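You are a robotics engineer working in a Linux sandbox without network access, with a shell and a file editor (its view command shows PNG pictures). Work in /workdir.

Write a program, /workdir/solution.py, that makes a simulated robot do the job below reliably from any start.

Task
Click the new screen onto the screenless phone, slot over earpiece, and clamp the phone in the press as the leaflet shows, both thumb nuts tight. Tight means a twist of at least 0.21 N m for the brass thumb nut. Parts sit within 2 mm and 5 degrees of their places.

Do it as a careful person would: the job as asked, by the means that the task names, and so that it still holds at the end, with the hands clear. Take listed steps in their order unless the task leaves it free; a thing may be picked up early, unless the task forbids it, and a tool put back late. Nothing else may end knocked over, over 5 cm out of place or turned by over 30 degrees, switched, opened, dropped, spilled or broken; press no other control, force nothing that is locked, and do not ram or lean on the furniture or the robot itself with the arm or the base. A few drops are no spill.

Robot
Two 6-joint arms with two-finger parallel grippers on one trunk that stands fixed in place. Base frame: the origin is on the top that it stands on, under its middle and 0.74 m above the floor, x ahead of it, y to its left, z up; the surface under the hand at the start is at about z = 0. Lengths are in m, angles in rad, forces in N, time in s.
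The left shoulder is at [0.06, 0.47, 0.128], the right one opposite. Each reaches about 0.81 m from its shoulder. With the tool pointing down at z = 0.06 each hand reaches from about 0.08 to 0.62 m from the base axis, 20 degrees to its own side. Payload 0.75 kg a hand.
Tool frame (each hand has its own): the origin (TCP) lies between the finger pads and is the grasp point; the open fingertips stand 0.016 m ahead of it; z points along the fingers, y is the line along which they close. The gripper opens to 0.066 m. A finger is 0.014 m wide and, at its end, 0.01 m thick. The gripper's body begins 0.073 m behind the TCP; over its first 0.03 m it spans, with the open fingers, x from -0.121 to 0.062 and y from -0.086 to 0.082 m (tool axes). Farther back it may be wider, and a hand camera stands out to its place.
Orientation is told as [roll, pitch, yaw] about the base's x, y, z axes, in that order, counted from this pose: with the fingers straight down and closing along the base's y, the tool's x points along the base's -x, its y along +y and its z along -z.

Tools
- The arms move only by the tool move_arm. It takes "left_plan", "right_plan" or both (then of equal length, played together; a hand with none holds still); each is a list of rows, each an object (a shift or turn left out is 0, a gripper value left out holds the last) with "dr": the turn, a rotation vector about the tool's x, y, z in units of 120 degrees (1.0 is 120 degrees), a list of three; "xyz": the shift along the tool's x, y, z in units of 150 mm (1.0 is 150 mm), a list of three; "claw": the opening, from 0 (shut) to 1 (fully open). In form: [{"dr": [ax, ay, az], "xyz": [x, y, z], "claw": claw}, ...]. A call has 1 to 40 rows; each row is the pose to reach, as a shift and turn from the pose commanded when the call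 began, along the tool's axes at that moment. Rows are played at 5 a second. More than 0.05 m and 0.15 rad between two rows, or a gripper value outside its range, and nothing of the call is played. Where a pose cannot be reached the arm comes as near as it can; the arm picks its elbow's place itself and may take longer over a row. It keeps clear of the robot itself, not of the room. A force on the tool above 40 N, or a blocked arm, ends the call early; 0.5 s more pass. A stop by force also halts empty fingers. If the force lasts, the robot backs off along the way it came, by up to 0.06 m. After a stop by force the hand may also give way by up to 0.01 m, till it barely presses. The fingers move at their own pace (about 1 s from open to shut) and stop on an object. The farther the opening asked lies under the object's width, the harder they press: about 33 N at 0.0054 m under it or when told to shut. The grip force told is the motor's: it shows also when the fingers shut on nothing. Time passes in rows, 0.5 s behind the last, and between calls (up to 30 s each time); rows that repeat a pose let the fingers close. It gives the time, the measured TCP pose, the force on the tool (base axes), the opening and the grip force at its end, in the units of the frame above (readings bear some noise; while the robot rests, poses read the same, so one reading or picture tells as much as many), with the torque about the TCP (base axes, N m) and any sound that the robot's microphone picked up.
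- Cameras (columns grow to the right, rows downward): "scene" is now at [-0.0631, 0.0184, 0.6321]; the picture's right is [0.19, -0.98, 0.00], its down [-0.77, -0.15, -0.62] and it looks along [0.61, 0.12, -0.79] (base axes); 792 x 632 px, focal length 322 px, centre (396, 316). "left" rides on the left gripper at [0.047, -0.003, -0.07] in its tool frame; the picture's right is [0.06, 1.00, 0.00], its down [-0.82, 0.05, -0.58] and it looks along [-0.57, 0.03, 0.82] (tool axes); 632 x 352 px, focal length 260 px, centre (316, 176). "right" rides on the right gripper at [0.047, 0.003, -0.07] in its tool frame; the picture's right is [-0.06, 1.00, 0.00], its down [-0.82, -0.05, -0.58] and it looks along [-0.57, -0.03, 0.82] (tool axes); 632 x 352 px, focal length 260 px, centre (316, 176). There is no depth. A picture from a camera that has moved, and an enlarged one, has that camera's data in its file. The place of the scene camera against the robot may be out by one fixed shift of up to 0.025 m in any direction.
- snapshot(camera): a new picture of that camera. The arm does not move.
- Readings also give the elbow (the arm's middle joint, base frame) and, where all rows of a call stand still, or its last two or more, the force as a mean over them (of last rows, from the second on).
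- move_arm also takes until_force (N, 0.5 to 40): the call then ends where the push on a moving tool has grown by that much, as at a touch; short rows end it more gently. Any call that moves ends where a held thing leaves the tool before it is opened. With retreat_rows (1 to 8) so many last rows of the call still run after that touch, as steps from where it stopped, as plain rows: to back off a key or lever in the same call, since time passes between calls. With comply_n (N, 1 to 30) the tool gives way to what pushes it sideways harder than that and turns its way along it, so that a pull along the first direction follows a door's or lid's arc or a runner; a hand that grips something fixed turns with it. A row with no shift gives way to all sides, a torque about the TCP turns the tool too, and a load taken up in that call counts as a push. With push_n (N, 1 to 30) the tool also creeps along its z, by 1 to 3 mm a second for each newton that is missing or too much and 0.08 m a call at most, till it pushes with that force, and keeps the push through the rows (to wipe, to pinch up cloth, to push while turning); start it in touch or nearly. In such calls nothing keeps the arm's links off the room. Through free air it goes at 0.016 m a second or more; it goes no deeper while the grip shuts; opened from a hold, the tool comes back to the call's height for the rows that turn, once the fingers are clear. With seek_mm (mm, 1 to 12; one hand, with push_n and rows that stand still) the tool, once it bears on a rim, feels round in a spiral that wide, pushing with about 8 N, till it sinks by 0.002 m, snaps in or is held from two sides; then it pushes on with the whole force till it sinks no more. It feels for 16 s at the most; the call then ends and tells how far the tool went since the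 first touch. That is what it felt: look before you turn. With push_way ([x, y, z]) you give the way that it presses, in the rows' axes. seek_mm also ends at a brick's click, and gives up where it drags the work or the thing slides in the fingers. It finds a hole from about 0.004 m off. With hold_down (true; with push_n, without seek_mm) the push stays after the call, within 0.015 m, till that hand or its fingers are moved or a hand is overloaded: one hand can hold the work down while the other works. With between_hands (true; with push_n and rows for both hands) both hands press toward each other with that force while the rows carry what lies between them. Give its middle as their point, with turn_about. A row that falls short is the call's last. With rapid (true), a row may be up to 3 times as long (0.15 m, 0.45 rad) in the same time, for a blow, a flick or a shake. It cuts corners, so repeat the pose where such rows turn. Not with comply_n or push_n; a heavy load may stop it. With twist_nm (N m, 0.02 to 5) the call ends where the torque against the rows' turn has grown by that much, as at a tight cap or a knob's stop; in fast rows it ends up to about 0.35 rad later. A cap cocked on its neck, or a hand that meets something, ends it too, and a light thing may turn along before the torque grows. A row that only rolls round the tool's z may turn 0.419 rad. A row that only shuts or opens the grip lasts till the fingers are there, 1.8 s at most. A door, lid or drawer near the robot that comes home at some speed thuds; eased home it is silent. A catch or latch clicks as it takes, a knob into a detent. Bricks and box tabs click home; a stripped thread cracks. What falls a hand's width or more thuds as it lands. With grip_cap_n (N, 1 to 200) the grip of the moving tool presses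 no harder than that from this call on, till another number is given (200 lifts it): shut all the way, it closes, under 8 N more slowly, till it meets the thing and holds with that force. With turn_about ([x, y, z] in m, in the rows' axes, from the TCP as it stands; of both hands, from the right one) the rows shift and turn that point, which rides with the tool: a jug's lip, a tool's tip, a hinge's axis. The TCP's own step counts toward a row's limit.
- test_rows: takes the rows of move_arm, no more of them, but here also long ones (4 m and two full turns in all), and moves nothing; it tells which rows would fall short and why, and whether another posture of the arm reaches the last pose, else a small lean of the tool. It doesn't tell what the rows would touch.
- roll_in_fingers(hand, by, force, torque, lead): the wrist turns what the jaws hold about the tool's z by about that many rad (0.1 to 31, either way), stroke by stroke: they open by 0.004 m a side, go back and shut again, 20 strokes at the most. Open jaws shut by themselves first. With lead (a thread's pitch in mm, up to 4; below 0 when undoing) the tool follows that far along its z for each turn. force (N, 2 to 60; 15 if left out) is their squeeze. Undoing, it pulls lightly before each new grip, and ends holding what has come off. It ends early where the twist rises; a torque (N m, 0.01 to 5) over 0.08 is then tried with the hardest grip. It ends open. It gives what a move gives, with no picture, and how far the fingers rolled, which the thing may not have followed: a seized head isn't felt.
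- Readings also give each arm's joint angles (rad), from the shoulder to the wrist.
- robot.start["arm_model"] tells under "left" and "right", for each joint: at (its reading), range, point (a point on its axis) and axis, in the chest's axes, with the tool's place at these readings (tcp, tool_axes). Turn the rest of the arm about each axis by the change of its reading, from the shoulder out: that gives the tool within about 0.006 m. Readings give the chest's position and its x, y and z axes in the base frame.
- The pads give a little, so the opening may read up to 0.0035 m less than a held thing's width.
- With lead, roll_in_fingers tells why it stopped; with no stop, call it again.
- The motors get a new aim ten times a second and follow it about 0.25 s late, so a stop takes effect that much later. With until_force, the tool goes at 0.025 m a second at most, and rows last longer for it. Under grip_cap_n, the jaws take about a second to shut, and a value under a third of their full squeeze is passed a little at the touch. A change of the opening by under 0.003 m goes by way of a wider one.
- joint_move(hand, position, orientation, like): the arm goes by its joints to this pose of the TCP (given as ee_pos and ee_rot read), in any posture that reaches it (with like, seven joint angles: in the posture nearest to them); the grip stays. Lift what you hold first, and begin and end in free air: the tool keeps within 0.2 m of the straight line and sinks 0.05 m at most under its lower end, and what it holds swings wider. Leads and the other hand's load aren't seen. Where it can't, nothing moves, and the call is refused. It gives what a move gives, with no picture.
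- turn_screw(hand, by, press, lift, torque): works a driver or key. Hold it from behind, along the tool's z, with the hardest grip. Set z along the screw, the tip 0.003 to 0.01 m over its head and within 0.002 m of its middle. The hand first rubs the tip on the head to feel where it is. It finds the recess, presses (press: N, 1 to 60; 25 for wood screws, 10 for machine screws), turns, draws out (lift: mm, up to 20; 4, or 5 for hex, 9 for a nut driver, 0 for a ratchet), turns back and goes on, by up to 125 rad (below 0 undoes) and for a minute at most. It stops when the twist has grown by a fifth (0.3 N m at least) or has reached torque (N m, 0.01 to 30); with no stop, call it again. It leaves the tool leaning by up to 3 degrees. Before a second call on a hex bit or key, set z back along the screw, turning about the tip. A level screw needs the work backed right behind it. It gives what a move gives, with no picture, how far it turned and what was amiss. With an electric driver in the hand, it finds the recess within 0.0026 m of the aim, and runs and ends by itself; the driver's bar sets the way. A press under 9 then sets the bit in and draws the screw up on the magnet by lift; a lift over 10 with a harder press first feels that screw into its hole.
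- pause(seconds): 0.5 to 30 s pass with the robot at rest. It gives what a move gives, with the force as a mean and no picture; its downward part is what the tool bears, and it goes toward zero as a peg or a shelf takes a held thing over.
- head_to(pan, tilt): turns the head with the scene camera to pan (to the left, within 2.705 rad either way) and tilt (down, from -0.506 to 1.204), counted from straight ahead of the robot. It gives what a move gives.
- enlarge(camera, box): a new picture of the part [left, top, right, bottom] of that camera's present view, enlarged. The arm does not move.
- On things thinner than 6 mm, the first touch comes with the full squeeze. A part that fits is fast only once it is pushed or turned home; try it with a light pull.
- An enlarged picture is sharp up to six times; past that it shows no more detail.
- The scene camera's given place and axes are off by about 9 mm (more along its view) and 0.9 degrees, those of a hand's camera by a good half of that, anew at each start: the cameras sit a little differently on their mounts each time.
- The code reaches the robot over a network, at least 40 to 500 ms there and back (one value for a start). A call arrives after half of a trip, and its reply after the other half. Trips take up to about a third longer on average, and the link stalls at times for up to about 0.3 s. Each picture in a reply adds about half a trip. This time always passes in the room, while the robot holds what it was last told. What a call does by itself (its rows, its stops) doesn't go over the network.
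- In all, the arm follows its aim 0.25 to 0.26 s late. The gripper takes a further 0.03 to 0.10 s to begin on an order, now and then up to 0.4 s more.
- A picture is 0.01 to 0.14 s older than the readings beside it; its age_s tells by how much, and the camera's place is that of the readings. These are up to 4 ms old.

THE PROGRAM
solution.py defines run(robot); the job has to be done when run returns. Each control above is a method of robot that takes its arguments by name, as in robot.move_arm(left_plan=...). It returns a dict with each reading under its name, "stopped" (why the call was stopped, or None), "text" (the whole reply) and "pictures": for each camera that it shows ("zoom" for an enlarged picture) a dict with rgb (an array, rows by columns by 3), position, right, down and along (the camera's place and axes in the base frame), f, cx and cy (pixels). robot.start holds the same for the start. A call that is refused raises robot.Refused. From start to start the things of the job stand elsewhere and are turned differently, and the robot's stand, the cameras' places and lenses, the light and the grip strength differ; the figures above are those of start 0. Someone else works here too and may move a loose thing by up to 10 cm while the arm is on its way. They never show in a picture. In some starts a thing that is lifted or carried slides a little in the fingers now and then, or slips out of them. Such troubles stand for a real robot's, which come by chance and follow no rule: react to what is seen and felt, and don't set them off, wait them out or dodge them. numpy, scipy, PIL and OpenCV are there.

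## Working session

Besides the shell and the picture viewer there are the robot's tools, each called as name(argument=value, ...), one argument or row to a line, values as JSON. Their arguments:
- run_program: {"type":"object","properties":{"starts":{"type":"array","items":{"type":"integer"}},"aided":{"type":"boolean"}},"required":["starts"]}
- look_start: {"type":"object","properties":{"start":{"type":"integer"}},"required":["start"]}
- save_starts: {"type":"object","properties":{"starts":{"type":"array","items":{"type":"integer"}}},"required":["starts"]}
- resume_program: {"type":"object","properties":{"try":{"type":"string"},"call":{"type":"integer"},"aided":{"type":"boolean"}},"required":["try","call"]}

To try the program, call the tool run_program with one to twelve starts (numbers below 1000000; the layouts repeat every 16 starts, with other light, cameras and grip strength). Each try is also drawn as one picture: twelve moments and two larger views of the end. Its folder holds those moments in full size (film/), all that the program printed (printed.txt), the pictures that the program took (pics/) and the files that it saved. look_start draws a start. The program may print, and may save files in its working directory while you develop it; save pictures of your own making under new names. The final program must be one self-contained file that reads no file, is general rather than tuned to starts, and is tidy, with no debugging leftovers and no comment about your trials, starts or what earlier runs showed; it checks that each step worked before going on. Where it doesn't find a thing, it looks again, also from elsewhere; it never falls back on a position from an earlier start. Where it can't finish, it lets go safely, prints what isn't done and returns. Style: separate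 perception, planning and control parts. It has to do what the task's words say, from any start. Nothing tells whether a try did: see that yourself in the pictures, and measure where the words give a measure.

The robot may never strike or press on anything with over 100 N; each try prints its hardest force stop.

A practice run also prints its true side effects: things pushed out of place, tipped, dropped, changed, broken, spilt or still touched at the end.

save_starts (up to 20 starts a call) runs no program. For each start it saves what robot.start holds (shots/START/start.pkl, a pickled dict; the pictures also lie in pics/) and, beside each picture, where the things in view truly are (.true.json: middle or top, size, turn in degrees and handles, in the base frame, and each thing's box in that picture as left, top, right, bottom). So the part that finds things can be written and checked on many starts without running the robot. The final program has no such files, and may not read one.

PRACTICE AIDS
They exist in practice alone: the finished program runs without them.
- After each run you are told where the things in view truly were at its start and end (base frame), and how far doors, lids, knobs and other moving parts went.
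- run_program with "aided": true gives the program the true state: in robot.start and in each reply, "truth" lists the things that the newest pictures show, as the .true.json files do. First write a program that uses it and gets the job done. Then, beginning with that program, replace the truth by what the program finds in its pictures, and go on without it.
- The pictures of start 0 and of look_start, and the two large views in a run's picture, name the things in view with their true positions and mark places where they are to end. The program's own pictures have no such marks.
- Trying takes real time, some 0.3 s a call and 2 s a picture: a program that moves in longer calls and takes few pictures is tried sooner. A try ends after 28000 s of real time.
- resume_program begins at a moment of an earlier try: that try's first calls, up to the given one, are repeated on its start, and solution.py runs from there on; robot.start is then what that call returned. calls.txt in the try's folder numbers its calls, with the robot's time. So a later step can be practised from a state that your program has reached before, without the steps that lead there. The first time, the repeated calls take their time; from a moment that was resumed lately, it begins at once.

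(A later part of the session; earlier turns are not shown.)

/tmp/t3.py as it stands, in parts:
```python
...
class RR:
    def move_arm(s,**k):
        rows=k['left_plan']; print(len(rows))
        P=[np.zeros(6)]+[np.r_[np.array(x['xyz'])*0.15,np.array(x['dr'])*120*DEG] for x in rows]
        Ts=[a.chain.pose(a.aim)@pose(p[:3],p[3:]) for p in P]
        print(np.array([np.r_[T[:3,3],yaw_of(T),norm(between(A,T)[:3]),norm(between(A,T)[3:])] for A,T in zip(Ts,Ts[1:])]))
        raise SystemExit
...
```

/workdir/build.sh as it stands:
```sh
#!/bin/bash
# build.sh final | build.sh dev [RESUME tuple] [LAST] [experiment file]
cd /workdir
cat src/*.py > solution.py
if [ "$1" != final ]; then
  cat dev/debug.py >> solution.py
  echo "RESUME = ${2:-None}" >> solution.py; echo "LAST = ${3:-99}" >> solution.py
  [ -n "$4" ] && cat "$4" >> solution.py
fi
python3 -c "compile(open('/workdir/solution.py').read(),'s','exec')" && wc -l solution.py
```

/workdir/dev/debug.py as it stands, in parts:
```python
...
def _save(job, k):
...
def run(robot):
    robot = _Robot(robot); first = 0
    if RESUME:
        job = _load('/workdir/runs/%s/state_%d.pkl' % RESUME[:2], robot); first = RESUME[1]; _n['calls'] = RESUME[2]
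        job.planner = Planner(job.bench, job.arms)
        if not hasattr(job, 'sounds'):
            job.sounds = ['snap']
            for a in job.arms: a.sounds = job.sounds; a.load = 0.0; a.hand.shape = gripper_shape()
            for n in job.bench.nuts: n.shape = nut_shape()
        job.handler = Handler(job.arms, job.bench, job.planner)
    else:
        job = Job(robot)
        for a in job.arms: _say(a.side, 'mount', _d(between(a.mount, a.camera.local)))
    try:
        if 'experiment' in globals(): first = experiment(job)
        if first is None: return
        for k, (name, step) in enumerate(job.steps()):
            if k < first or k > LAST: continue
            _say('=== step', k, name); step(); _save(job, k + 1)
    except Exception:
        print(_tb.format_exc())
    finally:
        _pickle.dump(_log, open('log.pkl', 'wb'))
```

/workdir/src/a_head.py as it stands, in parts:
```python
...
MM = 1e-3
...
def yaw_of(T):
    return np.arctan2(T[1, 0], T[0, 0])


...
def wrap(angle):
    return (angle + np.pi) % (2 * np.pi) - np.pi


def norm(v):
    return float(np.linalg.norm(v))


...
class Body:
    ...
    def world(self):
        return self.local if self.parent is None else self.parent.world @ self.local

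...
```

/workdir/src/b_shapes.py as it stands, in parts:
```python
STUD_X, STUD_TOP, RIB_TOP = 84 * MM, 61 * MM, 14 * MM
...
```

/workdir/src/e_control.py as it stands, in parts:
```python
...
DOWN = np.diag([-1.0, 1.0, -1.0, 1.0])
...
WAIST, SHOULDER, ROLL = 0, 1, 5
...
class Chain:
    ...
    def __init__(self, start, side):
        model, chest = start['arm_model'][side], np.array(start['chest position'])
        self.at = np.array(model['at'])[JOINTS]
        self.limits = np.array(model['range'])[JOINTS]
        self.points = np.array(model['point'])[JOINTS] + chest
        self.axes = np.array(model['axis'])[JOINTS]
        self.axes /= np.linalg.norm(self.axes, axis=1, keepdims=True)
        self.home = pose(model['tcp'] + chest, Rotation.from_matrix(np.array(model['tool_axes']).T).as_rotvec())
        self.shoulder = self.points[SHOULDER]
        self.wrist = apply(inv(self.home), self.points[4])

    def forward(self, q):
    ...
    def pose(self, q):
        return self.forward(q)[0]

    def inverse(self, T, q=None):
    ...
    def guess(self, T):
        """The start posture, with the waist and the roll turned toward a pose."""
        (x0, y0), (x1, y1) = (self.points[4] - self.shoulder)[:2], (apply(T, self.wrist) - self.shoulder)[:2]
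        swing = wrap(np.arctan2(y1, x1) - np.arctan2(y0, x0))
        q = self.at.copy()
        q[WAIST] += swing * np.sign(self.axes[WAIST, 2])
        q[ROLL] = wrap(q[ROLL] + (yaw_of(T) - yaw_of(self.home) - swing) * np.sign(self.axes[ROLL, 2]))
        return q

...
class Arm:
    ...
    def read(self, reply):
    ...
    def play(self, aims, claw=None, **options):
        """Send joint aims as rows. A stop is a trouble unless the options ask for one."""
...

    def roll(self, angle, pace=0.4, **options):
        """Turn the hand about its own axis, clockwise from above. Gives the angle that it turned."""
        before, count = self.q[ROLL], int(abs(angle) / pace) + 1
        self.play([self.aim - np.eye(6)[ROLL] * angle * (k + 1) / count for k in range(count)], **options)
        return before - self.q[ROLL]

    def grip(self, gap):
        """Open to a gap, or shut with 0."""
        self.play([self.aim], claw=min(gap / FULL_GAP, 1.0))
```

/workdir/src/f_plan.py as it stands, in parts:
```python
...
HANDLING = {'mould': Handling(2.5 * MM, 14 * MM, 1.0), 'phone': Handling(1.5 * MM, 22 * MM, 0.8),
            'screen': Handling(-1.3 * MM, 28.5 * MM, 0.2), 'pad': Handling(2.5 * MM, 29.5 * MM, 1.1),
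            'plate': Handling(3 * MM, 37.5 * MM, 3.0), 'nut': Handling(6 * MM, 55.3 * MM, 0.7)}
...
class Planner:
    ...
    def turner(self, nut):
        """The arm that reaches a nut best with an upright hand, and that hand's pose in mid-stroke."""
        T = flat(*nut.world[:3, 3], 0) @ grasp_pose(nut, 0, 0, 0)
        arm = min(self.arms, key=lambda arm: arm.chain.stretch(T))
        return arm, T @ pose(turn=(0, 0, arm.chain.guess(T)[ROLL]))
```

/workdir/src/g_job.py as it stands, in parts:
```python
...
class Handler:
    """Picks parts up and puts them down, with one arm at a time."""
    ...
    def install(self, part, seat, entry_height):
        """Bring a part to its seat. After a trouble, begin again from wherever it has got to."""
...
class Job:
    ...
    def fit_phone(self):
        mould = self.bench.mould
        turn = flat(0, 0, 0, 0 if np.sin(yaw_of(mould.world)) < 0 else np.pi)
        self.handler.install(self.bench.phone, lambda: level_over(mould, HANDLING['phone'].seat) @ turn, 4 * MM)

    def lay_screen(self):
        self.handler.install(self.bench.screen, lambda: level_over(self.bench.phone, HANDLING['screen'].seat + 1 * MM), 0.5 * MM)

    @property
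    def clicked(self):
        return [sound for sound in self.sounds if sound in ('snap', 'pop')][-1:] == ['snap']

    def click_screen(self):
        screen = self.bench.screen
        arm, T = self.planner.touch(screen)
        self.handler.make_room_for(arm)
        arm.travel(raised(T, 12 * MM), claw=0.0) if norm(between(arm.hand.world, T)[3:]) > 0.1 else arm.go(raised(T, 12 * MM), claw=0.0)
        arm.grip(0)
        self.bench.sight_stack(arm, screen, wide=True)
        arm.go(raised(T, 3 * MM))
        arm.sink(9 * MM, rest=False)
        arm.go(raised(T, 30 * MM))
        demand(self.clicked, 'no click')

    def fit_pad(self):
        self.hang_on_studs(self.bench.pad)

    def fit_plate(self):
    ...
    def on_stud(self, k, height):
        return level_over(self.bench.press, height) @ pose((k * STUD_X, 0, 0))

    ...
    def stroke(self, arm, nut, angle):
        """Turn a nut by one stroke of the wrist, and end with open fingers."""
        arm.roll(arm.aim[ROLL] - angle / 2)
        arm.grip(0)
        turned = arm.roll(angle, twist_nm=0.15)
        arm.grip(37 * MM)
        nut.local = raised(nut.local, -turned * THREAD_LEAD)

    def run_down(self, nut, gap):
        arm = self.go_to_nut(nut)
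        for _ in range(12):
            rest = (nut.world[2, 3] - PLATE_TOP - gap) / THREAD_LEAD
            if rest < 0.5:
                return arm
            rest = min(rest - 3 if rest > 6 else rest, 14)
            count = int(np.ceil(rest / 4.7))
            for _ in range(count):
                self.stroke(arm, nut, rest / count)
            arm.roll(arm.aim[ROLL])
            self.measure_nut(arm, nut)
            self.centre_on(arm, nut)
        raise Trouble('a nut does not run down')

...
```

```bash
cd /workdir; cat src/d_bench.py
```

```text
class Trouble(Exception):
    """Something did not go as planned."""


def camera_pose(picture):
    u, _, v = np.linalg.svd(np.c_[picture['right'], picture['down'], picture['along']])
    T = pose(picture['position'])
    T[:3, :3] = u @ v
    return T


class Bench:
    """Keeps track of where the things are, with the scene camera and the hands' cameras."""

    PRESS_AREA = (0.15, 0.48, -0.3, 0.3)
    WHOLE_AREA = (-0.05, 0.62, -0.62, 0.62)

    def __init__(self, robot, arms):
        self.robot, self.arms = robot, arms
        self.scene = Body('scene camera', local=camera_pose(robot.start['pictures']['scene']))
        self.overview = View(robot.start['pictures']['scene'], self.scene)
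        self.press = Body('press', press_shape())
        self.mould = Body('mould', mould_shape())
        self.phone = Body('phone', phone_shape())
        self.screen = Body('screen', screen_shape())
        self.pad = Body('pad', slab_shape(96.9, 28.0, 8, 'dark'))
        self.plate = Body('plate', slab_shape(99.85, 27.05, 10, 'red'))
        self.nuts = [Body('nut', nut_shape()) for _ in range(2)]
        self.loose = [self.mould, self.plate, self.pad, self.screen, self.phone] + self.nuts
        self.known = []
        self.stack = [self.press]

    def blockers(self):
        return self.known + [body for arm in self.arms for body in arm.bulk]

    # ----- pictures -----

    def new_overview(self):
        self.overview = View(self.robot.snapshot(camera='scene')['pictures']['scene'], self.scene)

    def zoom(self, T, shape, margin=25 * MM):
        """An enlarged scene picture round a shape at a pose."""
        pixels = self.overview.project(apply(T, np.vstack(shape.corners)))[0]
        size = self.overview.size
        border = margin * self.overview.f / norm(T[:3, 3] - self.scene.world[:3, 3])
        box = size * np.clip(((np.ptp(pixels, axis=0) + 2 * border) / size).max(), 1 / 6, 1)
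        corner = np.clip((pixels.min(axis=0) + pixels.max(axis=0) - box) / 2, 0, size - box)
        reply = self.robot.enlarge(camera='scene', box=[int(v) for v in np.r_[corner, corner + box]])
        return View(reply['pictures']['zoom'], self.scene)

    # ----- finding things from afar -----

    def survey(self):
        """Find the press and the loose parts. Their known heights correct the scene camera."""
        self.new_overview()
        views = {self.press: self.find_press()}
        for part in self.loose:
            views[part] = self.find(part)
        self.level_scene({body: view for body, view in views.items() if view is not None})

    def find_press(self):
        found = []
        for _, T in candidates(self.overview, self.press.shape, 0, self.PRESS_AREA, 4):
            self.press.local, given = T, self.scene.local.copy()
            view = self.zoom(T, self.press.shape, 35 * MM)
            fit = Fit([(view, self.press)], {self.press: spread(12, 18, 0.8, 4)}, []).search((6, 3, 1.5)).refine()
            found.append((fit.agreement(), self.press.local, view))
            if fit.agreement() > 0.7:
                break
        agreement, self.press.local, view = max(found, key=lambda item: item[0], default=(0, None, None))
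        if agreement < 0.5:
            raise Trouble('the press is not to be seen')
        self.known.append(self.press)
        self.move_all(raised(np.eye(4), -self.press.world[2, 3]))
        return view

    def move_all(self, change):
        for body in [self.scene] + self.known:
            if body.parent is None:
                body.local = change @ body.local

    def level_scene(self, views):
        """Tilt and lift the whole scene so that the things that lie flat come to their heights."""
        rows, misses = [], []
        for body in views:
            x, y, z = body.world[:3, 3]
            height = 0 if body is self.press or body in self.nuts else RIB_TOP
            if body is not self.mould and tilt_of(body.world) < 3 * DEG and abs(z - height) < 10 * MM:
                weight = 0.3 if body in self.nuts else 1.0
                rows.append(weight * np.array([1, y, -x]))
                misses.append(weight * (height - z))
        rows, misses = np.vstack([rows, [[0, 0.07, 0], [0, 0, 0.07]]]), np.r_[misses, 0, 0]
        lift, roll, pitch = np.linalg.lstsq(rows, misses, rcond=None)[0]
        self.move_all(pose((0, 0, lift), (roll, pitch, 0)))
        self.press.local = flat(*self.press.world[:2, 3], 0, yaw_of(self.press.world))
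        Fit([(views[self.press], self.press)], {self.press: spread(2, 1.5, 0.1, 0.5)}, self.blockers()).refine()

    def places(self, part, view, on_press):
        """Where a part may lie by its colours: on the bench, or else on the press."""
        yield from candidates(view, part.shape, 2 * MM if part in self.nuts else RIB_TOP - 4 * MM, self.WHOLE_AREA, 4)
        if on_press:
            x, y = self.press.world[:2, 3]
            for height in (28 * MM, 48 * MM):
                yield from candidates(view, part.shape, height, (x - 0.07, x + 0.07, y - 0.13, y + 0.13), 2)

    def find(self, part, close=None, on_press=False):
        """Look for a loose part in the overview or in a hand's view. Gives the view that shows it, or None."""
        self.forget(part)
        found = []
        for _, T in self.places(part, close or self.overview, on_press):
            if self.taken(T, part):
                continue
            view = close or self.zoom(T, part.shape)
            for tilt in (2, 9):
                part.local = T
                sigma = spread(8, 8, tilt, 5) if part.shape.symmetry else spread(5, 5, tilt / 2, 0.01)
                fit = Fit([(view, part)], {part: sigma}, self.blockers()).search((6, 3, 1.5)).refine()
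                found.append((fit.agreement(), part.local, view))
                if fit.agreement() > 0.8:
                    break
            if fit.agreement() > 0.8:
                break
        agreement, T, view = max(found, key=lambda item: item[0], default=(0, None, None))
        if agreement < 0.55:
            return None
        part.local = T
        self.known.append(part)
        return view

    def taken(self, T, part):
        """Whether this place belongs to a part that could be mistaken for the given one."""
        rivals = self.nuts + [self.phone] if part in self.nuts else []
        for other in rivals:
            if other in self.known:
                x, y, _ = np.abs(apply(inv(other.world), T[:3, 3]))
                if x < other.shape.length / 2 and y < other.shape.width / 2:
                    return True
        return False

    def forget(self, part):
        part.attach(None)
        self.known = [body for body in self.known if body is not part]
        self.stack = [body for body in self.stack if body is not part]

    def is_bare(self, T, shape):
        """Whether the overview shows nothing but the table where a shape would lie."""
        x, y = shape.length / 2 + 10 * MM, shape.width / 2 + 20 * MM
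        grid = [(a, b, 0) for a in np.linspace(-x, x, 21) for b in np.linspace(-y, y, 11)]
        pixels = self.overview.project(apply(T, grid))[0]
        if not self.overview.inside(pixels).all():
            return False
        u, v = pixels.round().astype(int).T
        return np.mean(sum(self.overview.colour(name)[v, u] for name in ('grey', 'dark', 'green', 'red', 'brass'))) < 0.02

    # ----- measuring from nearby -----

    def sight_part(self, arm, part, wide):
        """Measure the hand against a part that lies before it. Tells whether the part is there."""
        view = arm.picture()
        for search in sorted({wide, True}):
            free = {arm.hand: spread(10, 8, 3, 3) if search else spread(2, 2, 0.7, 0.7)}
            fit = Fit([(view, part)], free, self.blockers())
            if search:
                fit.search((8, 4, 2))
            off = fit.refine().offset()
            if fit.agreement() > 0.6 and norm(off[:3]) < 20 * MM and norm(off[3:]) < 9 * DEG:
                arm.learn()
                return True
            fit.undo()
        return False

    @staticmethod
    def shows(view, body):
        return bool(view.inside(view.project(body.world[:3, 3])[0]))

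    def align_with_arm(self, arm):
        """Remove the scene camera's sideways error, from a hand's look at the press."""
        view, read = arm.picture(), arm.hand.world
        pairs = [(view, body) for body in self.known if self.shows(view, body)]
        best = (0, None)
        for shift in [(0, 0)] + [(x, y) for x in (-0.018, 0.018) for y in (-0.018, 0.018)]:
            arm.hand.local = shifted(read, (*shift, 0))
            fit = Fit(pairs, {arm.hand: spread(14, 8, 3, 3)}, self.blockers()).search((10, 5, 2.5)).refine()
            best = max(best, (fit.agreement(self.press), arm.hand.local), key=lambda item: item[0])
            if best[0] > 0.7:
                break
        if best[0] < 0.5:
            arm.hand.local = read
            return False
        change = pose((*(read - best[1])[:2, 3], 0))
        self.move_all(change)
        arm.hand.local = change @ best[1]
        arm.learn()
        return True

    def sight_nut(self, arm, nut):
        """Measure the hand against the press, and how high a nut stands on its stud."""
        close, far = arm.picture(), self.zoom(self.press.world, self.press.shape, 10 * MM)
        below = [body for body in self.stack if body is not nut]
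        Fit([(close, body) for body in below], {arm.hand: spread(5, 5, 2, 2)}, self.blockers()).search((5, 2.5, 1.2)).refine()
        Fit([(close, nut), (far, nut)], {nut: spread(0.1, 3, 0.1, 0.01)}, self.blockers()).search((2.5, 1.2))
        free = {arm.hand: spread(2, 2, 0.7, 0.7), self.scene: spread(0.1, 0.1, 0.02, 0.02), nut: spread(0.1, 1, 0.1, 0.01)}
        fit = Fit([(view, body) for view in (close, far) for body in below + [nut]], free, self.blockers())
        fit.refine((2.0, 1.2, 0.8, 0.5, 0.5))
        if fit.agreement(nut, close) < 0.6 or (fit.overall(close, below) or 0) < 0.45:
            arm.read(arm.reply)
            return False
        arm.learn()
        return True

    def sight_stack(self, arm, part, wide):
        """Measure the hand, and a part that is held or lies there, against the press and what is on it."""
        close, far = arm.picture(), self.zoom(self.press.world, self.press.shape, 10 * MM)
        below = [body for body in self.stack if body is not part]
        for search in sorted({wide, True}):
            before = [(body, body.local) for body in [arm.hand, part, self.scene] + below]
            if search:
                own = spread(4, 3, 5, 3) if part.shape.symmetry else spread(3, 3, 5, 0.01)
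                if part.rides_on(arm.hand):
                    Fit([(close, part)], {part: own}, self.blockers()).search((5, 2.5, 1.2)).refine()
                pairs = [(close, body) for body in below] + ([(far, part)] if part.rides_on(arm.hand) else [])
                Fit(pairs, {arm.hand: spread(7, 6, 2, 2)}, self.blockers()).search((6, 3, 1.5)).refine()
                if not part.rides_on(arm.hand):
                    Fit([(close, part), (far, part)], {part: own}, self.blockers()).search((5, 2.5, 1.2))
            free = {arm.hand: spread(2, 2, 0.7, 0.7) if search else spread(0.5, 0.3, 0.2, 0.2),
                    self.scene: spread(0.1, 0.1, 0.02, 0.02),
                    part: spread(1, 1, 1, 0.7 if part.shape.symmetry else 0.01)}
            free.update({body: spread(0.3, 0.05, 0.03, 0.2 if body.shape.symmetry else 0.01) for body in below[1:]})
            fit = Fit([(view, body) for view in (close, far) for body in below + [part]], free, self.blockers())
            fit.refine((2.0, 1.2, 0.8, 0.5, 0.5))
            ties = [share for share in (fit.overall(close, below), fit.overall(far, [part])) if share is not None]
            if fit.agreement(part, close) > 0.55 and ties and min(ties) > 0.45:
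                arm.learn()
                return True
            for body, local in before:
                body.local = local
        return False
```

```bash
cd /workdir; cat src/c_vision.py
```

```text
# =============================================================================
# Perception
# =============================================================================

def ramp(x, low, high):
    return np.clip((x - low) / (high - low), 0, 1)


class View:
    """One picture and the camera body that took it."""

    def __init__(self, picture, camera):
        self.camera = camera
        self.rgb = np.ascontiguousarray(picture['rgb'][:, :, :3], np.float32)
        self.f = float(picture['f'])
        self.centre = np.array([picture['cx'], picture['cy']], float) - 0.5
        self.size = np.array(self.rgb.shape[1::-1])
        self._maps = {}

    def project(self, points):
        local = apply(inv(self.camera.world), points)
        depth = np.maximum(local[..., 2], 1e-3)
        return self.centre + self.f * local[..., :2] / depth[..., None], local

    def inside(self, pixels, margin=3):
        return np.all((pixels >= margin) & (pixels <= self.size - 1 - margin), axis=-1)

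    def smooth(self, sigma):
        if sigma not in self._maps:
            self._maps[sigma] = cv2.GaussianBlur(self.rgb, (0, 0), sigma)
        return self._maps[sigma]

    def colour(self, name):
        """How much each pixel (0 to 1) belongs to a colour class."""
        if name not in self._maps:
            r, g, b = np.moveaxis(self.smooth(0.7), 2, 0) + 6
            value = np.maximum(np.maximum(r, g), b)
            light = max(np.percentile(value, 85), 120)
            warmth = (r - b) / value
            if name == 'green':
                out = ramp((g - r) / g, 0.15, 0.3) * ramp((g - b) / g, 0.03, 0.12)
            elif name == 'red':
                out = ramp((r - g) / r, 0.47, 0.57)
            elif name == 'brass':
                out = ramp((g - b) / g, 0.32, 0.44) * ramp((r - g) / r, 0.55, 0.47) * ramp((r - g) / r, -0.15, -0.05)
            elif name == 'dark':
                out = ramp(value / light, 0.46, 0.24) * ramp(np.abs(warmth), 0.5, 0.35)
            elif name == 'dim':
                out = ramp(value / light, 0.75, 0.5) * ramp(np.abs(warmth), 0.5, 0.35)
            elif name == 'white':
                out = ramp(np.minimum(g, b) / light, 0.55, 0.8)
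            else:
                usual = np.percentile(warmth[value > 0.6 * light], 75)
                out = ramp(usual - warmth, 0.06, 0.12) * ramp(value / light, 0.35, 0.45) * ramp((g - r) / g, 0.25, 0.15)
            self._maps[name] = out.astype(np.float32)
        return self._maps[name]

    def ridges(self):
        """Edge strength (0 to 1) for eight directions of the edge's normal."""
        if 'ridges' not in self._maps:
            image = self.smooth(1.0)
            scale = 8 * (image.mean(axis=2, keepdims=True) + 40)
            gx, gy = cv2.Sobel(image, -1, 1, 0) / scale, cv2.Sobel(image, -1, 0, 1) / scale
            xx, xy, yy = (gx * gx).sum(2), (gx * gy).sum(2), (gy * gy).sum(2)
            maps = []
            for a in np.arange(8) * np.pi / 8:
                across = np.maximum(xx * np.cos(a) ** 2 + 2 * xy * np.cos(a) * np.sin(a) + yy * np.sin(a) ** 2, 0)
                strength = np.maximum(np.sqrt(across) - 1.5 * np.sqrt(np.maximum(xx + yy - across, 0)) - 0.008, 0)
                maps.append((strength / (strength + 0.03)).astype(np.float32))
            self._maps['ridges'] = maps
        return self._maps['ridges']


def hidden(points, eye, bodies):
    """Which of the points the bodies' solids hide from the eye."""
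    out = np.zeros(len(points), bool)
    for body in bodies:
        T = inv(body.world)
        start, end = apply(T, points), apply(T, eye)
        for planes in body.shape.solids:
            a = start @ planes[:, :3].T + planes[:, 3] + 0.12 * MM
            b = planes[:, :3] @ end + planes[:, 3] + 0.12 * MM
            if np.all(b < 0):
                continue
            cross = a / np.where(np.abs(a - b) < 1e-12, 1e-12, a - b)
            enter = np.where(a > 0, np.where(b > 0, 2.0, cross), 0.0).max(axis=1)
            leave = np.where((a <= 0) & (b > 0), cross, 1.0).min(axis=1)
            out |= enter < leave
    return out


class Sight:
    """The edges of one body that one view should show."""

    def __init__(self, view, body, blockers):
        self.view, self.body = view, body
        eye = view.camera.world[:3, 3]
        edges = body.shape.edges_from(apply(inv(body.world), eye))
        points = apply(body.world, edges[:, :3])
        pixels, local = view.project(points)
        keep = np.flatnonzero(view.inside(pixels) & (local[:, 2] > 0.01))
        self.index = keep[~hidden(points[keep], eye, set(blockers) | {body})]
        self.edges = edges[self.index]
        self.found = np.zeros((len(self.index), 2))
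        self.trust = np.zeros(len(self.index))
        self.update()

    def update(self):
        T = self.body.world
        self.points = apply(T, self.edges[:, :3])
        self.pixels, local = self.view.project(self.points)
        ahead = self.view.project(self.points + 1e-4 * self.edges[:, 3:6] @ T[:3, :3].T)[0] - self.pixels
        self.tangent = ahead / np.maximum(np.linalg.norm(ahead, axis=1, keepdims=True), 1e-9)
        self.normal = np.c_[-self.tangent[:, 1], self.tangent[:, 0]]
        self.per_mm = self.view.f * MM / np.maximum(local[:, 2], 0.01)

    def measure(self, reach):
        """Look across each edge, up to reach (mm), for the nearest clear step in colour."""
        if not len(self.edges):
            return
        window = np.maximum(reach * self.per_mm, 1.5)
        step = max(0.5, window.max() / 24)
        offsets = step * np.arange(-int(window.max() / step) - 3, int(window.max() / step) + 4)
        image = self.view.smooth(0.6 if step < 1 else 1.2)
        across = self.pixels[:, None] + offsets[None, :, None] * self.normal[:, None]
        strips = []
        for along in (-1.5, 0.0, 1.5):
            at = (across + along * self.tangent[:, None]).astype(np.float32)
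            strips.append(cv2.remap(image, at[..., 0], at[..., 1], cv2.INTER_CUBIC, borderMode=cv2.BORDER_REPLICATE))
        profile = sum(strips) / 3
        slope = np.gradient(profile, step, axis=1)
        contrast = self.edges[:, 6:9]
        strength = np.where(contrast.any(axis=1)[:, None], np.einsum('nlc,nc->nl', slope, contrast),
                            np.linalg.norm(slope, axis=2))
        askew = np.linalg.norm(strips[2] - strips[0], axis=2) / 3
        clear = np.maximum(strength - askew - 1.5, 0) / (profile.mean(axis=2) + 40)
        clear = clear / (clear + 0.04)
        peak = np.zeros(strength.shape, bool)
        peak[:, 1:-1] = (strength[:, 1:-1] >= strength[:, :-2]) & (strength[:, 1:-1] > strength[:, 2:])
        peak &= (np.abs(offsets) <= window[:, None]) & self.view.inside(across, 1)
        worth = peak * clear * np.exp(-(offsets / window[:, None]) ** 2)
        rows, best = np.arange(len(worth)), np.clip(worth.argmax(axis=1), 1, len(offsets) - 2)
        before, middle, after = (strength[rows, best + k] for k in (-1, 0, 1))
        fine = np.clip(0.5 * (before - after) / np.minimum(before - 2 * middle + after, -1e-6), -0.5, 0.5)
        self.found = self.pixels + (offsets[best] + fine * step)[:, None] * self.normal
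        self.trust = np.where(worth[rows, best] > 0.05, clear[rows, best], 0.0)

    def misses(self):
        return np.einsum('ni,ni->n', self.found - self.pixels, self.normal)

    def agreement(self):
        """The share of the expected edges that the picture shows in their place."""
        if len(self.edges) < 8:
            return 0.0
        good = (self.trust > 0) & (np.abs(self.misses()) < np.maximum(0.9, 0.35 * self.per_mm))
        return float(np.average(good, weights=self.edges[:, 9]))


def image_motion(view, body, points, free):
    """How the points' pixels move with each free body's six pose numbers."""
    camera = view.camera.world
    local = apply(inv(camera), points)
    depth = np.maximum(local[:, 2], 0.01)
    lens = np.zeros((len(points), 2, 3))
    lens[:, 0, 0] = lens[:, 1, 1] = view.f / depth
    lens[:, :, 2] = -view.f * local[:, :2] / depth[:, None] ** 2
    lens = lens @ camera[:3, :3].T
    J = np.zeros((len(points), 2, 6 * len(free)))
    for k, mover in enumerate(free):
        sign = int(body.rides_on(mover)) - int(view.camera.rides_on(mover))
        if sign:
            T = mover.world
            J[:, :, 6 * k:6 * k + 3] = sign * lens @ T[:3, :3]
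            J[:, :, 6 * k + 3:6 * k + 6] = sign * np.cross((points - T[:3, 3])[:, None], lens) @ T[:3, :3]
    return J


class Fit:
    """Moves free bodies until their shapes lie on the pictures.

    pairs lists (view, body); free maps a body to the spread of its pose about
    where it is now; blockers are the bodies that may hide edges.
    """

    def __init__(self, pairs, free, blockers):
        self.pairs, self.free, self.blockers = pairs, list(free), blockers
        self.start = [body.local.copy() for body in self.free]
        self.sigma = np.concatenate([free[body] for body in self.free])
        self.sights = []

    def offset(self):
        return np.concatenate([between(T, body.local) for T, body in zip(self.start, self.free)])

    def step(self, change):
        for k, body in enumerate(self.free):
            body.local = moved(body.local, change[6 * k:6 * k + 6])

    def undo(self):
        for T, body in zip(self.start, self.free):
            body.local = T.copy()

    def look(self):
        self.sights = [Sight(view, body, self.blockers) for view, body in self.pairs]
        return self.sights

    def search(self, blurs=(5.0, 2.5, 1.2), trials=3000):
        """A random search over blurred edge and colour maps (blurs in mm), for poses that are far off."""
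        rng = np.random.default_rng(0)
        width = None
        for blur in blurs:
            terms = [term for sight in self.look() for term in self._search_terms(sight, blur)]
            if not terms:
                break
            stiffness = sum(np.einsum('nia,nib->ab', J, J) / scale ** 2 for _, _, J, _, _, scale in terms)
            stiffness /= sum(len(term[1]) for term in terms)
            for reach, count in ((width, 2 * trials), (blur, trials)):
                precision = np.diag(self.sigma ** -2.0) + (stiffness / reach ** 2 if reach else 0)
                root = np.linalg.cholesky(np.linalg.inv(precision))
                if reach == width:
                    best = np.zeros(len(self.sigma))
                changes = best + np.vstack([0 * best, rng.standard_normal((count, len(best))) @ root.T])
                score = -0.006 * (((changes + self.offset()) / self.sigma) ** 2).sum(axis=1)
                score += self._search_score(terms, changes.astype(np.float32))
                best = changes[score.argmax()]
            self.step(best)
            width = blur * 1.1
        return self

    def _search_terms(self, sight, blur):
        view, body = sight.view, sight.body
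        if len(sight.edges) < 6:
            return
        scale = float(np.median(sight.per_mm))
        shrink = max(1, int(blur * scale / 2))
        sigma = max(0.6 * blur * scale / shrink, 0.6)

        def soften(image, grow):
            if grow:
                image = cv2.dilate(image, np.ones((2 * int(0.4 * blur * scale) + 1,) * 2, np.uint8))
            small = cv2.resize(image, None, fx=1 / shrink, fy=1 / shrink, interpolation=cv2.INTER_AREA)
            return cv2.GaussianBlur(small, (0, 0), sigma)

        def term(maps, layer, points, weights):
            pixels = (view.project(points)[0] + 0.5) / shrink
            return maps, pixels, image_motion(view, body, points, self.free) / shrink, layer, weights, scale / shrink

        some = slice(None, None, max(1, len(sight.edges) // 120))
        layer = np.round(np.arctan2(sight.normal[some, 1], sight.normal[some, 0]) * 8 / np.pi).astype(int) % 8
        weights = sight.edges[some, 9]
        yield term(np.array([soften(m, True) for m in view.ridges()]), layer, sight.points[some], weights / weights.sum())
        for name, weight, x0, x1, y0, y1 in body.shape.patches:
            grid = np.array([(x * MM, y * MM, body.shape.top) for x in np.linspace(x0, x1, 7) for y in np.linspace(y0, y1, 3)])
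            points = apply(body.world, grid)
            others = [b for b in self.blockers if b is not body]
            points = points[view.inside(view.project(points)[0]) & ~hidden(points, view.camera.world[:3, 3], others)]
            if len(points):
                yield term(soften(view.colour(name), False)[None], 0, points, np.full(len(points), 0.6 * weight / len(grid)))

    @staticmethod
    def _search_score(terms, changes):
        score = 0
        for maps, pixels, J, layer, weights, _ in terms:
            at = (pixels.reshape(-1) + changes @ J.reshape(-1, J.shape[2]).T.astype(np.float32)).astype(int)
            u, v = np.clip(at[:, 0::2], 0, maps.shape[2] - 1), np.clip(at[:, 1::2], 0, maps.shape[1] - 1)
            score = score + maps[layer, v, u] @ weights
        return score

    def refine(self, reaches=(3.0, 2.0, 1.2, 0.8, 0.5, 0.5)):
        """Robust least squares on the edges, in ever narrower windows (mm)."""
        for k, reach in enumerate(reaches):
            if k in (0, len(reaches) - 2):
                self.look()
            for sight in self.sights:
                sight.measure(reach)
            for _ in range(3):
                H, g = np.diag(self.sigma ** -2.0), -self.offset() / self.sigma ** 2
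                for sight in self.sights:
                    J = np.einsum('ni,nia->na', sight.normal, image_motion(sight.view, sight.body, sight.points, self.free))
                    miss, weight = sight.misses(), self.weights(sight, reach)
                    H, g = H + J.T @ (J * weight[:, None]), g + J.T @ (weight * miss)
                self.step(np.linalg.solve(H, g))
                for sight in self.sights:
                    sight.update()
        return self

    @staticmethod
    def weights(sight, reach):
        soft = np.maximum(0.35 * reach * sight.per_mm, 0.45)
        noise = 0.5 ** 2 + (0.2 * sight.per_mm) ** 2
        return sight.trust * sight.edges[:, 9] / noise / (1 + (sight.misses() / soft) ** 2)

    def agreement(self, body=None, view=None):
        """The worst agreement among the sights of this body or view that show enough."""
        shares = [s.agreement() for s in self.sights
                  if body in (None, s.body) and view in (None, s.view) and len(s.edges) >= 8]
        return min(shares, default=0.0)

    def overall(self, view, bodies):
        """The agreement of all that a view should show of these bodies, or None if that is too little."""
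        sights = [s for s in self.sights if s.view is view and s.body in bodies]
        counts = [len(s.edges) * (len(s.edges) >= 8) for s in sights]
        return float(np.average([s.agreement() for s in sights], weights=counts)) if sum(counts) >= 25 else None


def candidates(view, shape, height, area, count=3):
    """The best places (score, pose) for a shape that lies flat in an area (x0, x1, y0, y1), by its colours."""
    cell = 3 * MM if shape.length > 0.05 else 1.5 * MM
    margin = int((shape.length / 2 + 15 * MM) / cell)
    corners = np.array([(x, y) for x in area[:2] for y in area[2:]])
    lens = np.array([[view.f, 0, view.centre[0]], [0, view.f, view.centre[1]], [0, 0, 1]]) @ inv(view.camera.world)[:3]
    found = []
    for yaw in np.arange(0, max(shape.symmetry, DEG), 5 * DEG):
        plane = flat(0, 0, height + shape.top, yaw)
        low, high = (corners @ plane[:2, :2]).min(axis=0), (corners @ plane[:2, :2]).max(axis=0)
        n, m = ((high - low) / cell).astype(int) + 1
        grid = np.array([[0, cell, low[0] - margin * cell], [cell, 0, low[1] - margin * cell], [0, 0, 0], [0, 0, 1]])
        sums = {name: cv2.integral(cv2.warpPerspective(view.colour(name), lens @ plane @ grid, (m + 2 * margin, n + 2 * margin),
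                                                       flags=cv2.INTER_LINEAR | cv2.WARP_INVERSE_MAP))
                for name in {patch[0] for patch in shape.patches}}
        i, j = np.mgrid[:n, :m].reshape(2, -1)
        score = np.ones(len(i))
        for name, weight, *box in shape.patches:
            i0, i1, j0, j1 = np.round(np.array(box) * MM / cell).astype(int) + margin + (0, 1, 0, 1)
            S = sums[name]
            if len(i) == n * m:
                total = (S[i1:i1 + n, j1:j1 + m] - S[i0:i0 + n, j1:j1 + m] - S[i1:i1 + n, j0:j0 + m] + S[i0:i0 + n, j0:j0 + m]).ravel()
                keep = total > 0.3 * (i1 - i0) * (j1 - j0)
                i, j, score, total = i[keep], j[keep], score[keep], total[keep]
            else:
                total = S[i + i1, j + j1] - S[i + i0, j + j1] - S[i + i1, j + j0] + S[i + i0, j + j0]
            mean = np.clip(total / ((i1 - i0) * (j1 - j0)), 0, 1)
            score *= (0.04 + 0.96 * (mean if weight > 0 else 1 - mean)) ** abs(weight)
        ground = (low + cell * np.c_[i, j]) @ plane[:2, :2].T
        score[((ground < area[0::2]) | (ground > area[1::2])).any(axis=1)] = 0
        for _ in range(count if len(i) else 0):
            k = score.argmax()
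            found.append((float(score[k]), flat(*ground[k], height, yaw)))
            score[np.hypot(i - i[k], j - j[k]) < 0.7 * shape.width / cell] = 0
    best = []
    for score, T in sorted(found, key=lambda item: -item[0]):
        if len(best) < count and score > 0.1 and all(norm(T[:3, 3] - other[:3, 3]) > 0.7 * shape.width for _, other in best):
            best.append((score, T))
    return best
```

View /workdir/start0/pics/000_scene.png

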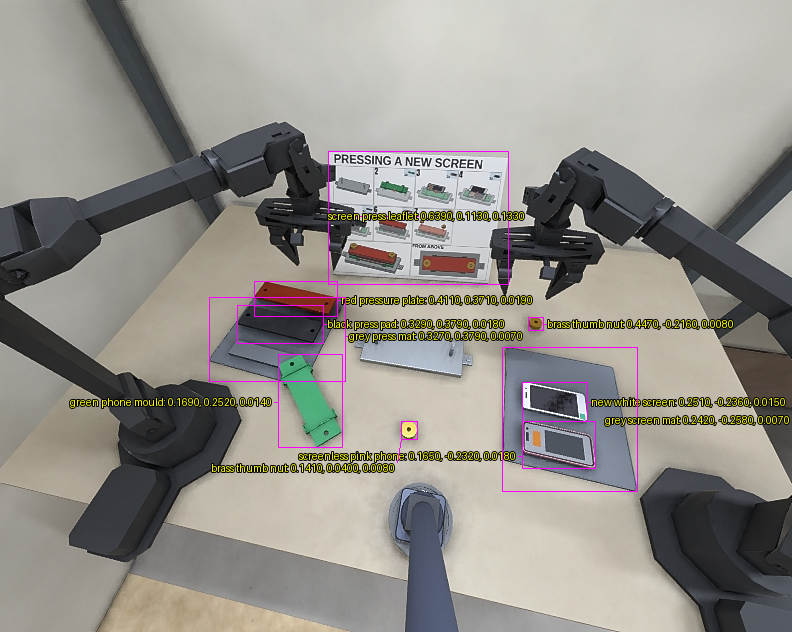

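```bash
cd /workdir; ls runs/020_start0 | head -50 | tr '\n' ' '; echo; sed -n 245,275p runs/020_start0/calls.txt | cut -c1-150; grep -n "" runs/020_start0/printed.txt | sed -n 55,100p | cut -c1-230; ls pics | head -30
```

```text
calls.txt film film.png fit_225_part.jpg fit_230_find.jpg fit_232_part.jpg fit_234_part.jpg fit_241_stack.jpg fit_251_stack.jpg fit_254_stack.jpg fit_258_stack.jpg fit_262_nut.jpg fit_280_nut.jpg fit_297_nut.jpg fit_314_nut.jpg fit_330_nut.jpg fit_345_nut.jpg fit_362_nut.jpg fit_377_nut.jpg fit_394_nut.jpg fit_409_nut.jpg fit_430_nut.jpg fit_451_nut.jpg fit_466_nut.jpg log.pkl pics printed.txt solution.py 
245 563.2 s move_arm
246 564.4 s move_arm
247 565.6 s move_arm
248 566.8 s move_arm
249 568.0 s move_arm
250 568.1 s snapshot
251 568.2 s enlarge
252 570.2 s move_arm
253 570.3 s snapshot
254 570.4 s enlarge
255 571.9 s move_arm
256 573.5 s move_arm
257 573.6 s snapshot
258 573.7 s enlarge
259 574.3 s snapshot
260 580.0 s move_arm
261 580.1 s snapshot
262 580.1 s enlarge
263 584.0 s move_arm
264 585.2 s move_arm
265 586.4 s move_arm
266 587.1 s move_arm
267 588.1 s move_arm
268 591.1 s move_arm
269 592.1 s move_arm
270 595.0 s move_arm
271 596.2 s move_arm
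272 599.4 s move_arm
273 600.3 s move_arm
274 603.3 s move_arm
275 604.3 s move_arm
55:[265   92s]     r nudge 3 rows; at (318.4 -27.3 77.3 | -0.1 0.1 -59.9) lag [-0.1  0.3 -1.3  2.9  0.9 -0.1] F [-0.4, -1.1, -0.1] Tz -0.04 gap 39.8
56:[266   93s]     r roll/stroke 1 rows; at (318.5 -27.1 77.3 | -0.0 0.3 -70.3) lag [-0.4 -0.4  0.1  2.9 -2.6 -2.4] F [-1.1, -1.1, -0.9] Tz 0.01 gap 39.8
57:[267   94s]     r grip/stroke 1 rows; at (319.0 -27.5 77.7 | -0.1 0.2 -70.3) lag [-1.1 -0.1 -1.9  1.4  0.5 -2.8] F [-1.7, -1.9, -0.8] Tz 0.01 gap 28.4
58:[268   99s]     r roll/stroke 12 rows; at (318.7 -27.2 78.4 | -0.6 0.4 -163.2) lag [-1.1 -0.5 -1.9 -0.6 -1.   7.3] F [0.7, 0.0, 0.4] Tz 0.01 gap 28.4
59:[269  101s]     r grip/stroke 1 rows; at (318.5 -27.1 78.5 | -0.4 0.5 -162.9) lag [ 0.3 -0.5 -2.2 -3.4 -0.6  3.4] F [0.7, 0.6, -0.8] Tz -0.02 gap 37.3
60:[270  104s]     r roll/stroke 12 rows; at (318.7 -26.5 78.2 | 0.1 0.3 -70.3) lag [ 0.4  0.1 -3.9  1.5 -0.6 -2.3] F [2.5, 3.6, -0.2] Tz -0.03 gap 37.3
61:[271  105s]     r grip/stroke 1 rows; at (318.8 -26.4 78.2 | 0.1 0.3 -70.3) lag [ 0.3  0.6 -4.8  1.5 -0.2 -2.3] F [0.9, 2.2, 0.0] Tz -0.03 gap 28.4
62:[272  110s]     r roll/stroke 12 rows; at (319.3 -27.1 79.1 | -0.7 0.5 -163.3) lag [-2.  -1.7 -2.  -0.7 -2.5  7.4] F [1.3, 1.0, 5.3] Tz -0.03 gap 28.4
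63:[273  112s]     r grip/stroke 1 rows; at (318.6 -27.4 78.8 | -0.7 0.3 -163.0) lag [-2.  -2.2 -0.2  1.7 -1.7  1.9] F [-0.9, -0.6, -0.8] Tz 0.0 gap 37.5
64:[274  115s]     r roll/stroke 12 rows; at (318.3 -27.2 78.7 | -0.1 0.2 -69.8) lag [  0.3  -1.2  -3.4   1.7   3.1 -10.5] F [1.3, 0.6, -1.1] Tz 0.05 gap 37.5
65:[275  116s]     r grip/stroke 1 rows; at (318.8 -26.9 78.8 | 0.1 0.3 -70.3) lag [-0.2 -1.5 -3.   1.5  0.2 -1.8] F [1.1, 1.1, -0.5] Tz 0.02 gap 28.8
66:[276  119s]     r roll/stroke 12 rows; at (319.5 -27.8 79.6 | -0.7 0.4 -163.4) lag [-3.6 -3.  -1.4  0.7 -0.4  7.6] F [1.1, -0.3, 0.8] Tz 0.0 gap 28.8
67:[277  120s]     r grip/stroke 1 rows; at (317.6 -26.6 79.6 | -0.7 0.5 -162.9) lag [ 1.3 -3.7 -0.3 -0.6 -2.2  4.7] F [0.4, -0.3, -0.4] Tz 0.0 gap 36.6
68:[278  122s]     r roll/run_down 6 rows; at (318.3 -26.4 79.1 | 0.4 -0.8 63.9) lag [ 1.2 -3.3 -1.   0.6 -0.8 -4.5] F [-0.3, -1.5, -1.2] Tz 0.0 gap 36.6
69:[280  126s] nut nut True {} hand moved (0.23 0.37 0.77 | 0.47 -0.61 -0.13) err (6.44 -6.03 0.91 | 0.38 1.19 -3.54)
70:[280  126s]        c.press:0.75/36 c.mould:0.72/25 c.pad:1.00/9 c.plate:0.95/59 c.nut:0.93/78 f.press:0.94/117 f.mould:0.95/64 f.phone:0.00/20 f.screen:0.55/20 f.pad:1.00/56 f.plate:0.97/86 f.nut:0.93/81
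71:[280  126s]        nut in press (-84.0 -0.0 54.1 | -0.1 0.1 0.0) moved (-0.04 -0.03 1.70 | -0.04 -0.01 0.00)
72:[281  128s]     r nudge 3 rows; at (318.7 -27.2 76.3 | -0.4 -1.2 63.9) lag [-0.1 -2.   2.1  1.4 -4.9  3.2] F [1.2, 0.5, 0.7] Tz 0.0 gap 36.6
73:[282  129s]     r nudge 3 rows; at (318.2 -27.7 76.3 | -0.3 -1.0 63.8) lag [ 0.   0.4 -0.8  0.9  1.6  1.1] F [-0.9, -2.4, -0.2] Tz 0.02 gap 36.6
74:[283  131s]     r roll/stroke 6 rows; at (318.4 -27.7 77.3 | 0.2 -0.1 -69.8) lag [ 0.4  2.1 -4.2  0.3  3.6 -6.1] F [-1.3, -1.9, -1.9] Tz 0.01 gap 36.6
75:[284  132s]     r grip/stroke 1 rows; at (319.2 -27.4 77.3 | 0.4 0.2 -70.2) lag [-0.9  0.8 -2.2  0.9 -2.1 -0.5] F [1.5, 2.8, 2.1] Tz 0.02 gap 28.9
76:[285  135s]     r roll/stroke 12 rows; at (318.1 -27.0 77.9 | -0.4 0.6 -162.9) lag [ 0.1  1.1 -3.3 -0.2 -0.7  6.5] F [0.5, 1.6, 0.2] Tz 0.0 gap 28.9
77:[286  136s]     r grip/stroke 1 rows; at (318.3 -27.2 77.8 | -0.4 0.6 -162.9) lag [-0.4  0.9 -2.6 -0.2 -1.2  4.9] F [2.3, 2.5, -0.1] Tz -0.04 gap 36.8
78:[287  137s]     r roll/stroke 12 rows; at (319.0 -27.6 77.4 | 0.4 0.0 -70.0) lag [-0.2  0.7 -2.4 -0.4 -0.4 -3.6] F [1.2, 2.1, 1.1] Tz -0.02 gap 36.8
79:[288  139s]     r grip/stroke 1 rows; at (318.9 -27.6 77.5 | 0.5 0.0 -70.1) lag [ 0.5 -0.6 -0.3 -2.  -2.6 -0.4] F [-0.1, 0.0, 1.3] Tz 0.0 gap 28.9
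80:[289  141s]     r roll/stroke 12 rows; at (318.0 -27.1 78.2 | -0.4 0.5 -163.1) lag [-0.3  1.3 -4.8  1.2  1.9  7.7] F [1.8, 1.5, 1.6] Tz 0.0 gap 28.9
81:[290  142s]     r grip/stroke 1 rows; at (318.1 -27.2 78.3 | -0.3 0.6 -162.7) lag [ 0.4  1.2 -4.9 -1.5  2.3  2.1] F [0.3, 0.8, -0.5] Tz 0.02 gap 37.1
82:[291  144s]     r roll/stroke 12 rows; at (318.5 -27.0 78.0 | 0.3 0.3 -69.9) lag [-0.5  0.3 -3.7  4.1 -0.  -5.8] F [-0.2, -1.5, -0.3] Tz -0.01 gap 37.1
83:[292  144s]     r grip/stroke 1 rows; at (318.8 -27.1 78.1 | 0.4 0.2 -70.0) lag [-0.3 -0.1 -3.2  1.8 -0.8 -3. ] F [1.5, 1.3, 0.2] Tz 0.03 gap 29.2
84:[293  147s]     r roll/stroke 12 rows; at (318.3 -27.4 79.3 | -0.4 0.6 -163.1) lag [-0.6 -1.1 -4.4 -0.3  2.5  7.8] F [0.1, -0.8, 0.9] Tz 0.04 gap 29.2
85:[294  148s]     r grip/stroke 1 rows; at (318.1 -27.3 79.2 | -0.4 0.6 -162.8) lag [-0.5 -1.6 -3.3  0.6  1.3  3.7] F [0.2, 0.0, -0.4] Tz 0.0 gap 37.0
86:[295  149s]     r roll/run_down 6 rows; at (318.3 -27.2 78.2 | -0.2 -1.1 64.0) lag [-0.1 -0.9 -5.1  2.1  4.8 -4.2] F [-0.5, -1.4, -1.1] Tz -0.04 gap 37.0
87:[297  153s] nut nut True {} hand moved (-0.06 -0.41 -1.19 | -0.41 0.68 -0.01) err (6.33 -6.45 -0.27 | -0.01 1.89 -3.54)
88:[297  153s]        c.press:0.63/40 c.mould:0.98/23 c.pad:1.00/9 c.plate:0.96/58 c.nut:0.95/78 f.press:0.95/117 f.mould:0.96/64 f.phone:0.00/20 f.screen:0.65/20 f.pad:1.00/56 f.plate:0.97/88 f.nut:0.93/81
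89:[297  153s]        nut in press (-84.0 -0.1 55.2 | -0.0 0.0 0.0) moved (-0.09 -0.11 3.95 | 0.01 -0.03 0.00)
90:[298  155s]     r nudge 3 rows; at (318.9 -27.1 79.0 | 0.1 -0.5 63.9) lag [ 0.4 -4.   1.1  1.  -3.3  2.6] F [1.9, 2.1, 0.5] Tz -0.01 gap 37.0
91:[299  156s]     r nudge 3 rows; at (319.0 -27.4 77.1 | 0.1 -0.3 63.9) lag [-0.5 -0.2 -0.3  0.   0.5 -0.5] F [-1.3, -1.9, -0.8] Tz 0.02 gap 37.0
92:[300  157s]     r roll/stroke 6 rows; at (318.9 -26.8 75.9 | 0.3 0.2 -70.1) lag [-0.5 -0.5  3.5  1.5 -8.7 -2.3] F [1.8, 2.6, 1.2] Tz -0.04 gap 37.0
93:[301  157s]     r grip/stroke 1 rows; at (319.0 -26.9 75.8 | 0.3 0.1 -70.3) lag [-0.2  0.4  2.1 -0.2 -6.9  2.5] F [1.2, 2.5, 0.8] Tz -0.02 gap 28.9
94:[302  160s]     r roll/stroke 12 rows; at (318.9 -27.6 77.1 | -0.3 0.5 -163.3) lag [-2.  -1.3  2.1 -0.7 -3.8 10.5] F [1.8, -0.8, 0.3] Tz 0.03 gap 28.9
95:[303  161s]     r grip/stroke 1 rows; at (318.6 -27.5 77.2 | -0.3 0.4 -163.1) lag [-1.5 -0.6  0.4 -0.5 -1.5  7. ] F [0.4, 0.1, -0.8] Tz -0.01 gap 37.0
96:[304  162s]     r roll/stroke 12 rows; at (319.3 -26.9 78.2 | 0.3 0.2 -70.1) lag [-1.  -1.5 -2.6  0.7 -0.8 -2.6] F [1.4, 1.6, 0.4] Tz -0.02 gap 37.0
97:[305  163s]     r grip/stroke 1 rows; at (318.6 -26.0 78.0 | 0.4 0.2 -70.1) lag [ 1.6 -0.8 -3.2 -0.8 -2.5  0.4] F [1.7, 3.5, 1.6] Tz -0.02 gap 28.7
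98:[306  166s]     r roll/stroke 12 rows; at (319.3 -27.3 78.9 | -0.4 0.5 -163.2) lag [-2.4 -2.2 -2.5 -0.7  0.2  9.1] F [1.7, 3.3, -0.6] Tz 0.04 gap 28.7
99:[307  167s]     r grip/stroke 1 rows; at (318.3 -26.7 78.8 | -0.3 0.5 -163.1) lag [ 0.1 -1.4 -3.5 -1.4  1.2  8.8] F [2.3, 3.2, 0.1] Tz -0.04 gap 37.0
100:[308  168s]     r roll/stroke 12 rows; at (318.4 -26.9 78.2 | 0.3 0.3 -69.7) lag [ 0.1 -3.7  1.2  1.8 -3.2 -8.7] F [-0.2, 0.8, -0.5] Tz 0.03 gap 37.0
```

```bash
cd /workdir; nproc; python3 - <<'E'
import re
p='src/e_control.py'; s=open(p).read()
s=s.replace("""        self.shoulder = self.points[SHOULDER]
""","""        self.shoulder = self.points[SHOULDER]
        self.clockwise = -np.sign(self.axes[ROLL, 2])
""")
s=s.replace("""        q[ROLL] = wrap(q[ROLL] + (yaw_of(T) - yaw_of(self.home) - swing) * np.sign(self.axes[ROLL, 2]))""",
"""        q[ROLL] = wrap(q[ROLL] - self.clockwise * (yaw_of(T) - yaw_of(self.home) - swing))""")
old=s[s.index("    def roll(self, angle"):s.index("    def grip(self, gap)")]
new='''    @property
    def wound(self):
        """How far the wrist is rolled from its middle, clockwise from above."""
        return self.chain.clockwise * self.q[ROLL]

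    def roll_to(self, angle, pace=0.4, **options):
        """Turn the hand about its own axis."""
        turn = np.eye(6)[ROLL] * (self.chain.clockwise * angle - self.aim[ROLL])
        count = int(norm(turn) / pace) + 1
        self.play([self.aim + turn * (k + 1) / count for k in range(count)], **options)

'''
s=s.replace(old,new); open(p,'w').write(s)
p='src/f_plan.py'; s=open(p).read()
s=s.replace("T @ pose(turn=(0, 0, arm.chain.guess(T)[ROLL]))","T @ pose(turn=(0, 0, -arm.chain.clockwise * arm.chain.guess(T)[ROLL]))")
open(p,'w').write(s)
p='src/g_job.py'; s=open(p).read()
s=s.replace("""        arm.roll(arm.aim[ROLL] - angle / 2)
        arm.grip(0)
        turned = arm.roll(angle, twist_nm=0.15)
        arm.grip(37 * MM)
""","""        arm.roll_to(-angle / 2)
        arm.grip(0)
        arm.roll_to(angle / 2, twist_nm=0.15)
        turned = arm.wound + angle / 2
        arm.grip(37 * MM)
""").replace("arm.roll(arm.aim[ROLL])","arm.roll_to(0)")
open(p,'w').write(s)
p='dev/debug.py'; s=open(p).read()
s=s.replace("        job.handler = Handler(","        for a in job.arms: a.chain.clockwise = -np.sign(a.chain.axes[ROLL, 2])\n        job.handler = Handler(")
open(p,'w').write(s)
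E
cat > dev/exp9.py <<'E'
def tr(job,arm,all=True):
    r=job.robot.snapshot(camera=arm.side)
    print('   TRUTH   ',[(t['name'][:9],t['yaw'],t['tilt'],t['foot_top_z']) for t in r.get('truth',[]) if t['centre'][1]>-0.1 and t['centre'][1]<0.2 and t['centre'][0]<0.5 and (all or 'nut' in t['name'])])
def experiment(job):
    b=job.bench; robot=job.robot
    A=max(b.nuts,key=lambda n:n.world[2,3]); B=min(b.nuts,key=lambda n:n.world[2,3]); arm=job.arms[0]
    arm.read(robot.move_arm(left_plan=[{'xyz':[0,0,-0.1]},{'xyz':[0,0,-0.2]}]))
    up=pose((0.3,0.2,0.21))@DOWN
    arm.read(robot.joint_move(hand='left',position=up[:3,3].tolist(),orientation=[0,0,0])); arm.aim=arm.chain.inverse(up,arm.q); arm.parked=False
    A.local=job.on_stud(1,47.8*MM); b.stack.append(A)
    job.handler.install(B,lambda:job.on_stud(-1,HANDLING['nut'].seat),STUD_TOP-HANDLING['nut'].seat)
    tr(job,job.arms[1])
    _save(job,8)
    arm=job.run_down(B,0.4*MM); tr(job,arm)
    _save(job,9)
E
./build.sh dev "('015_start0',8,219)" 99 dev/exp9.py
```

```text
2
1888 solution.py
```

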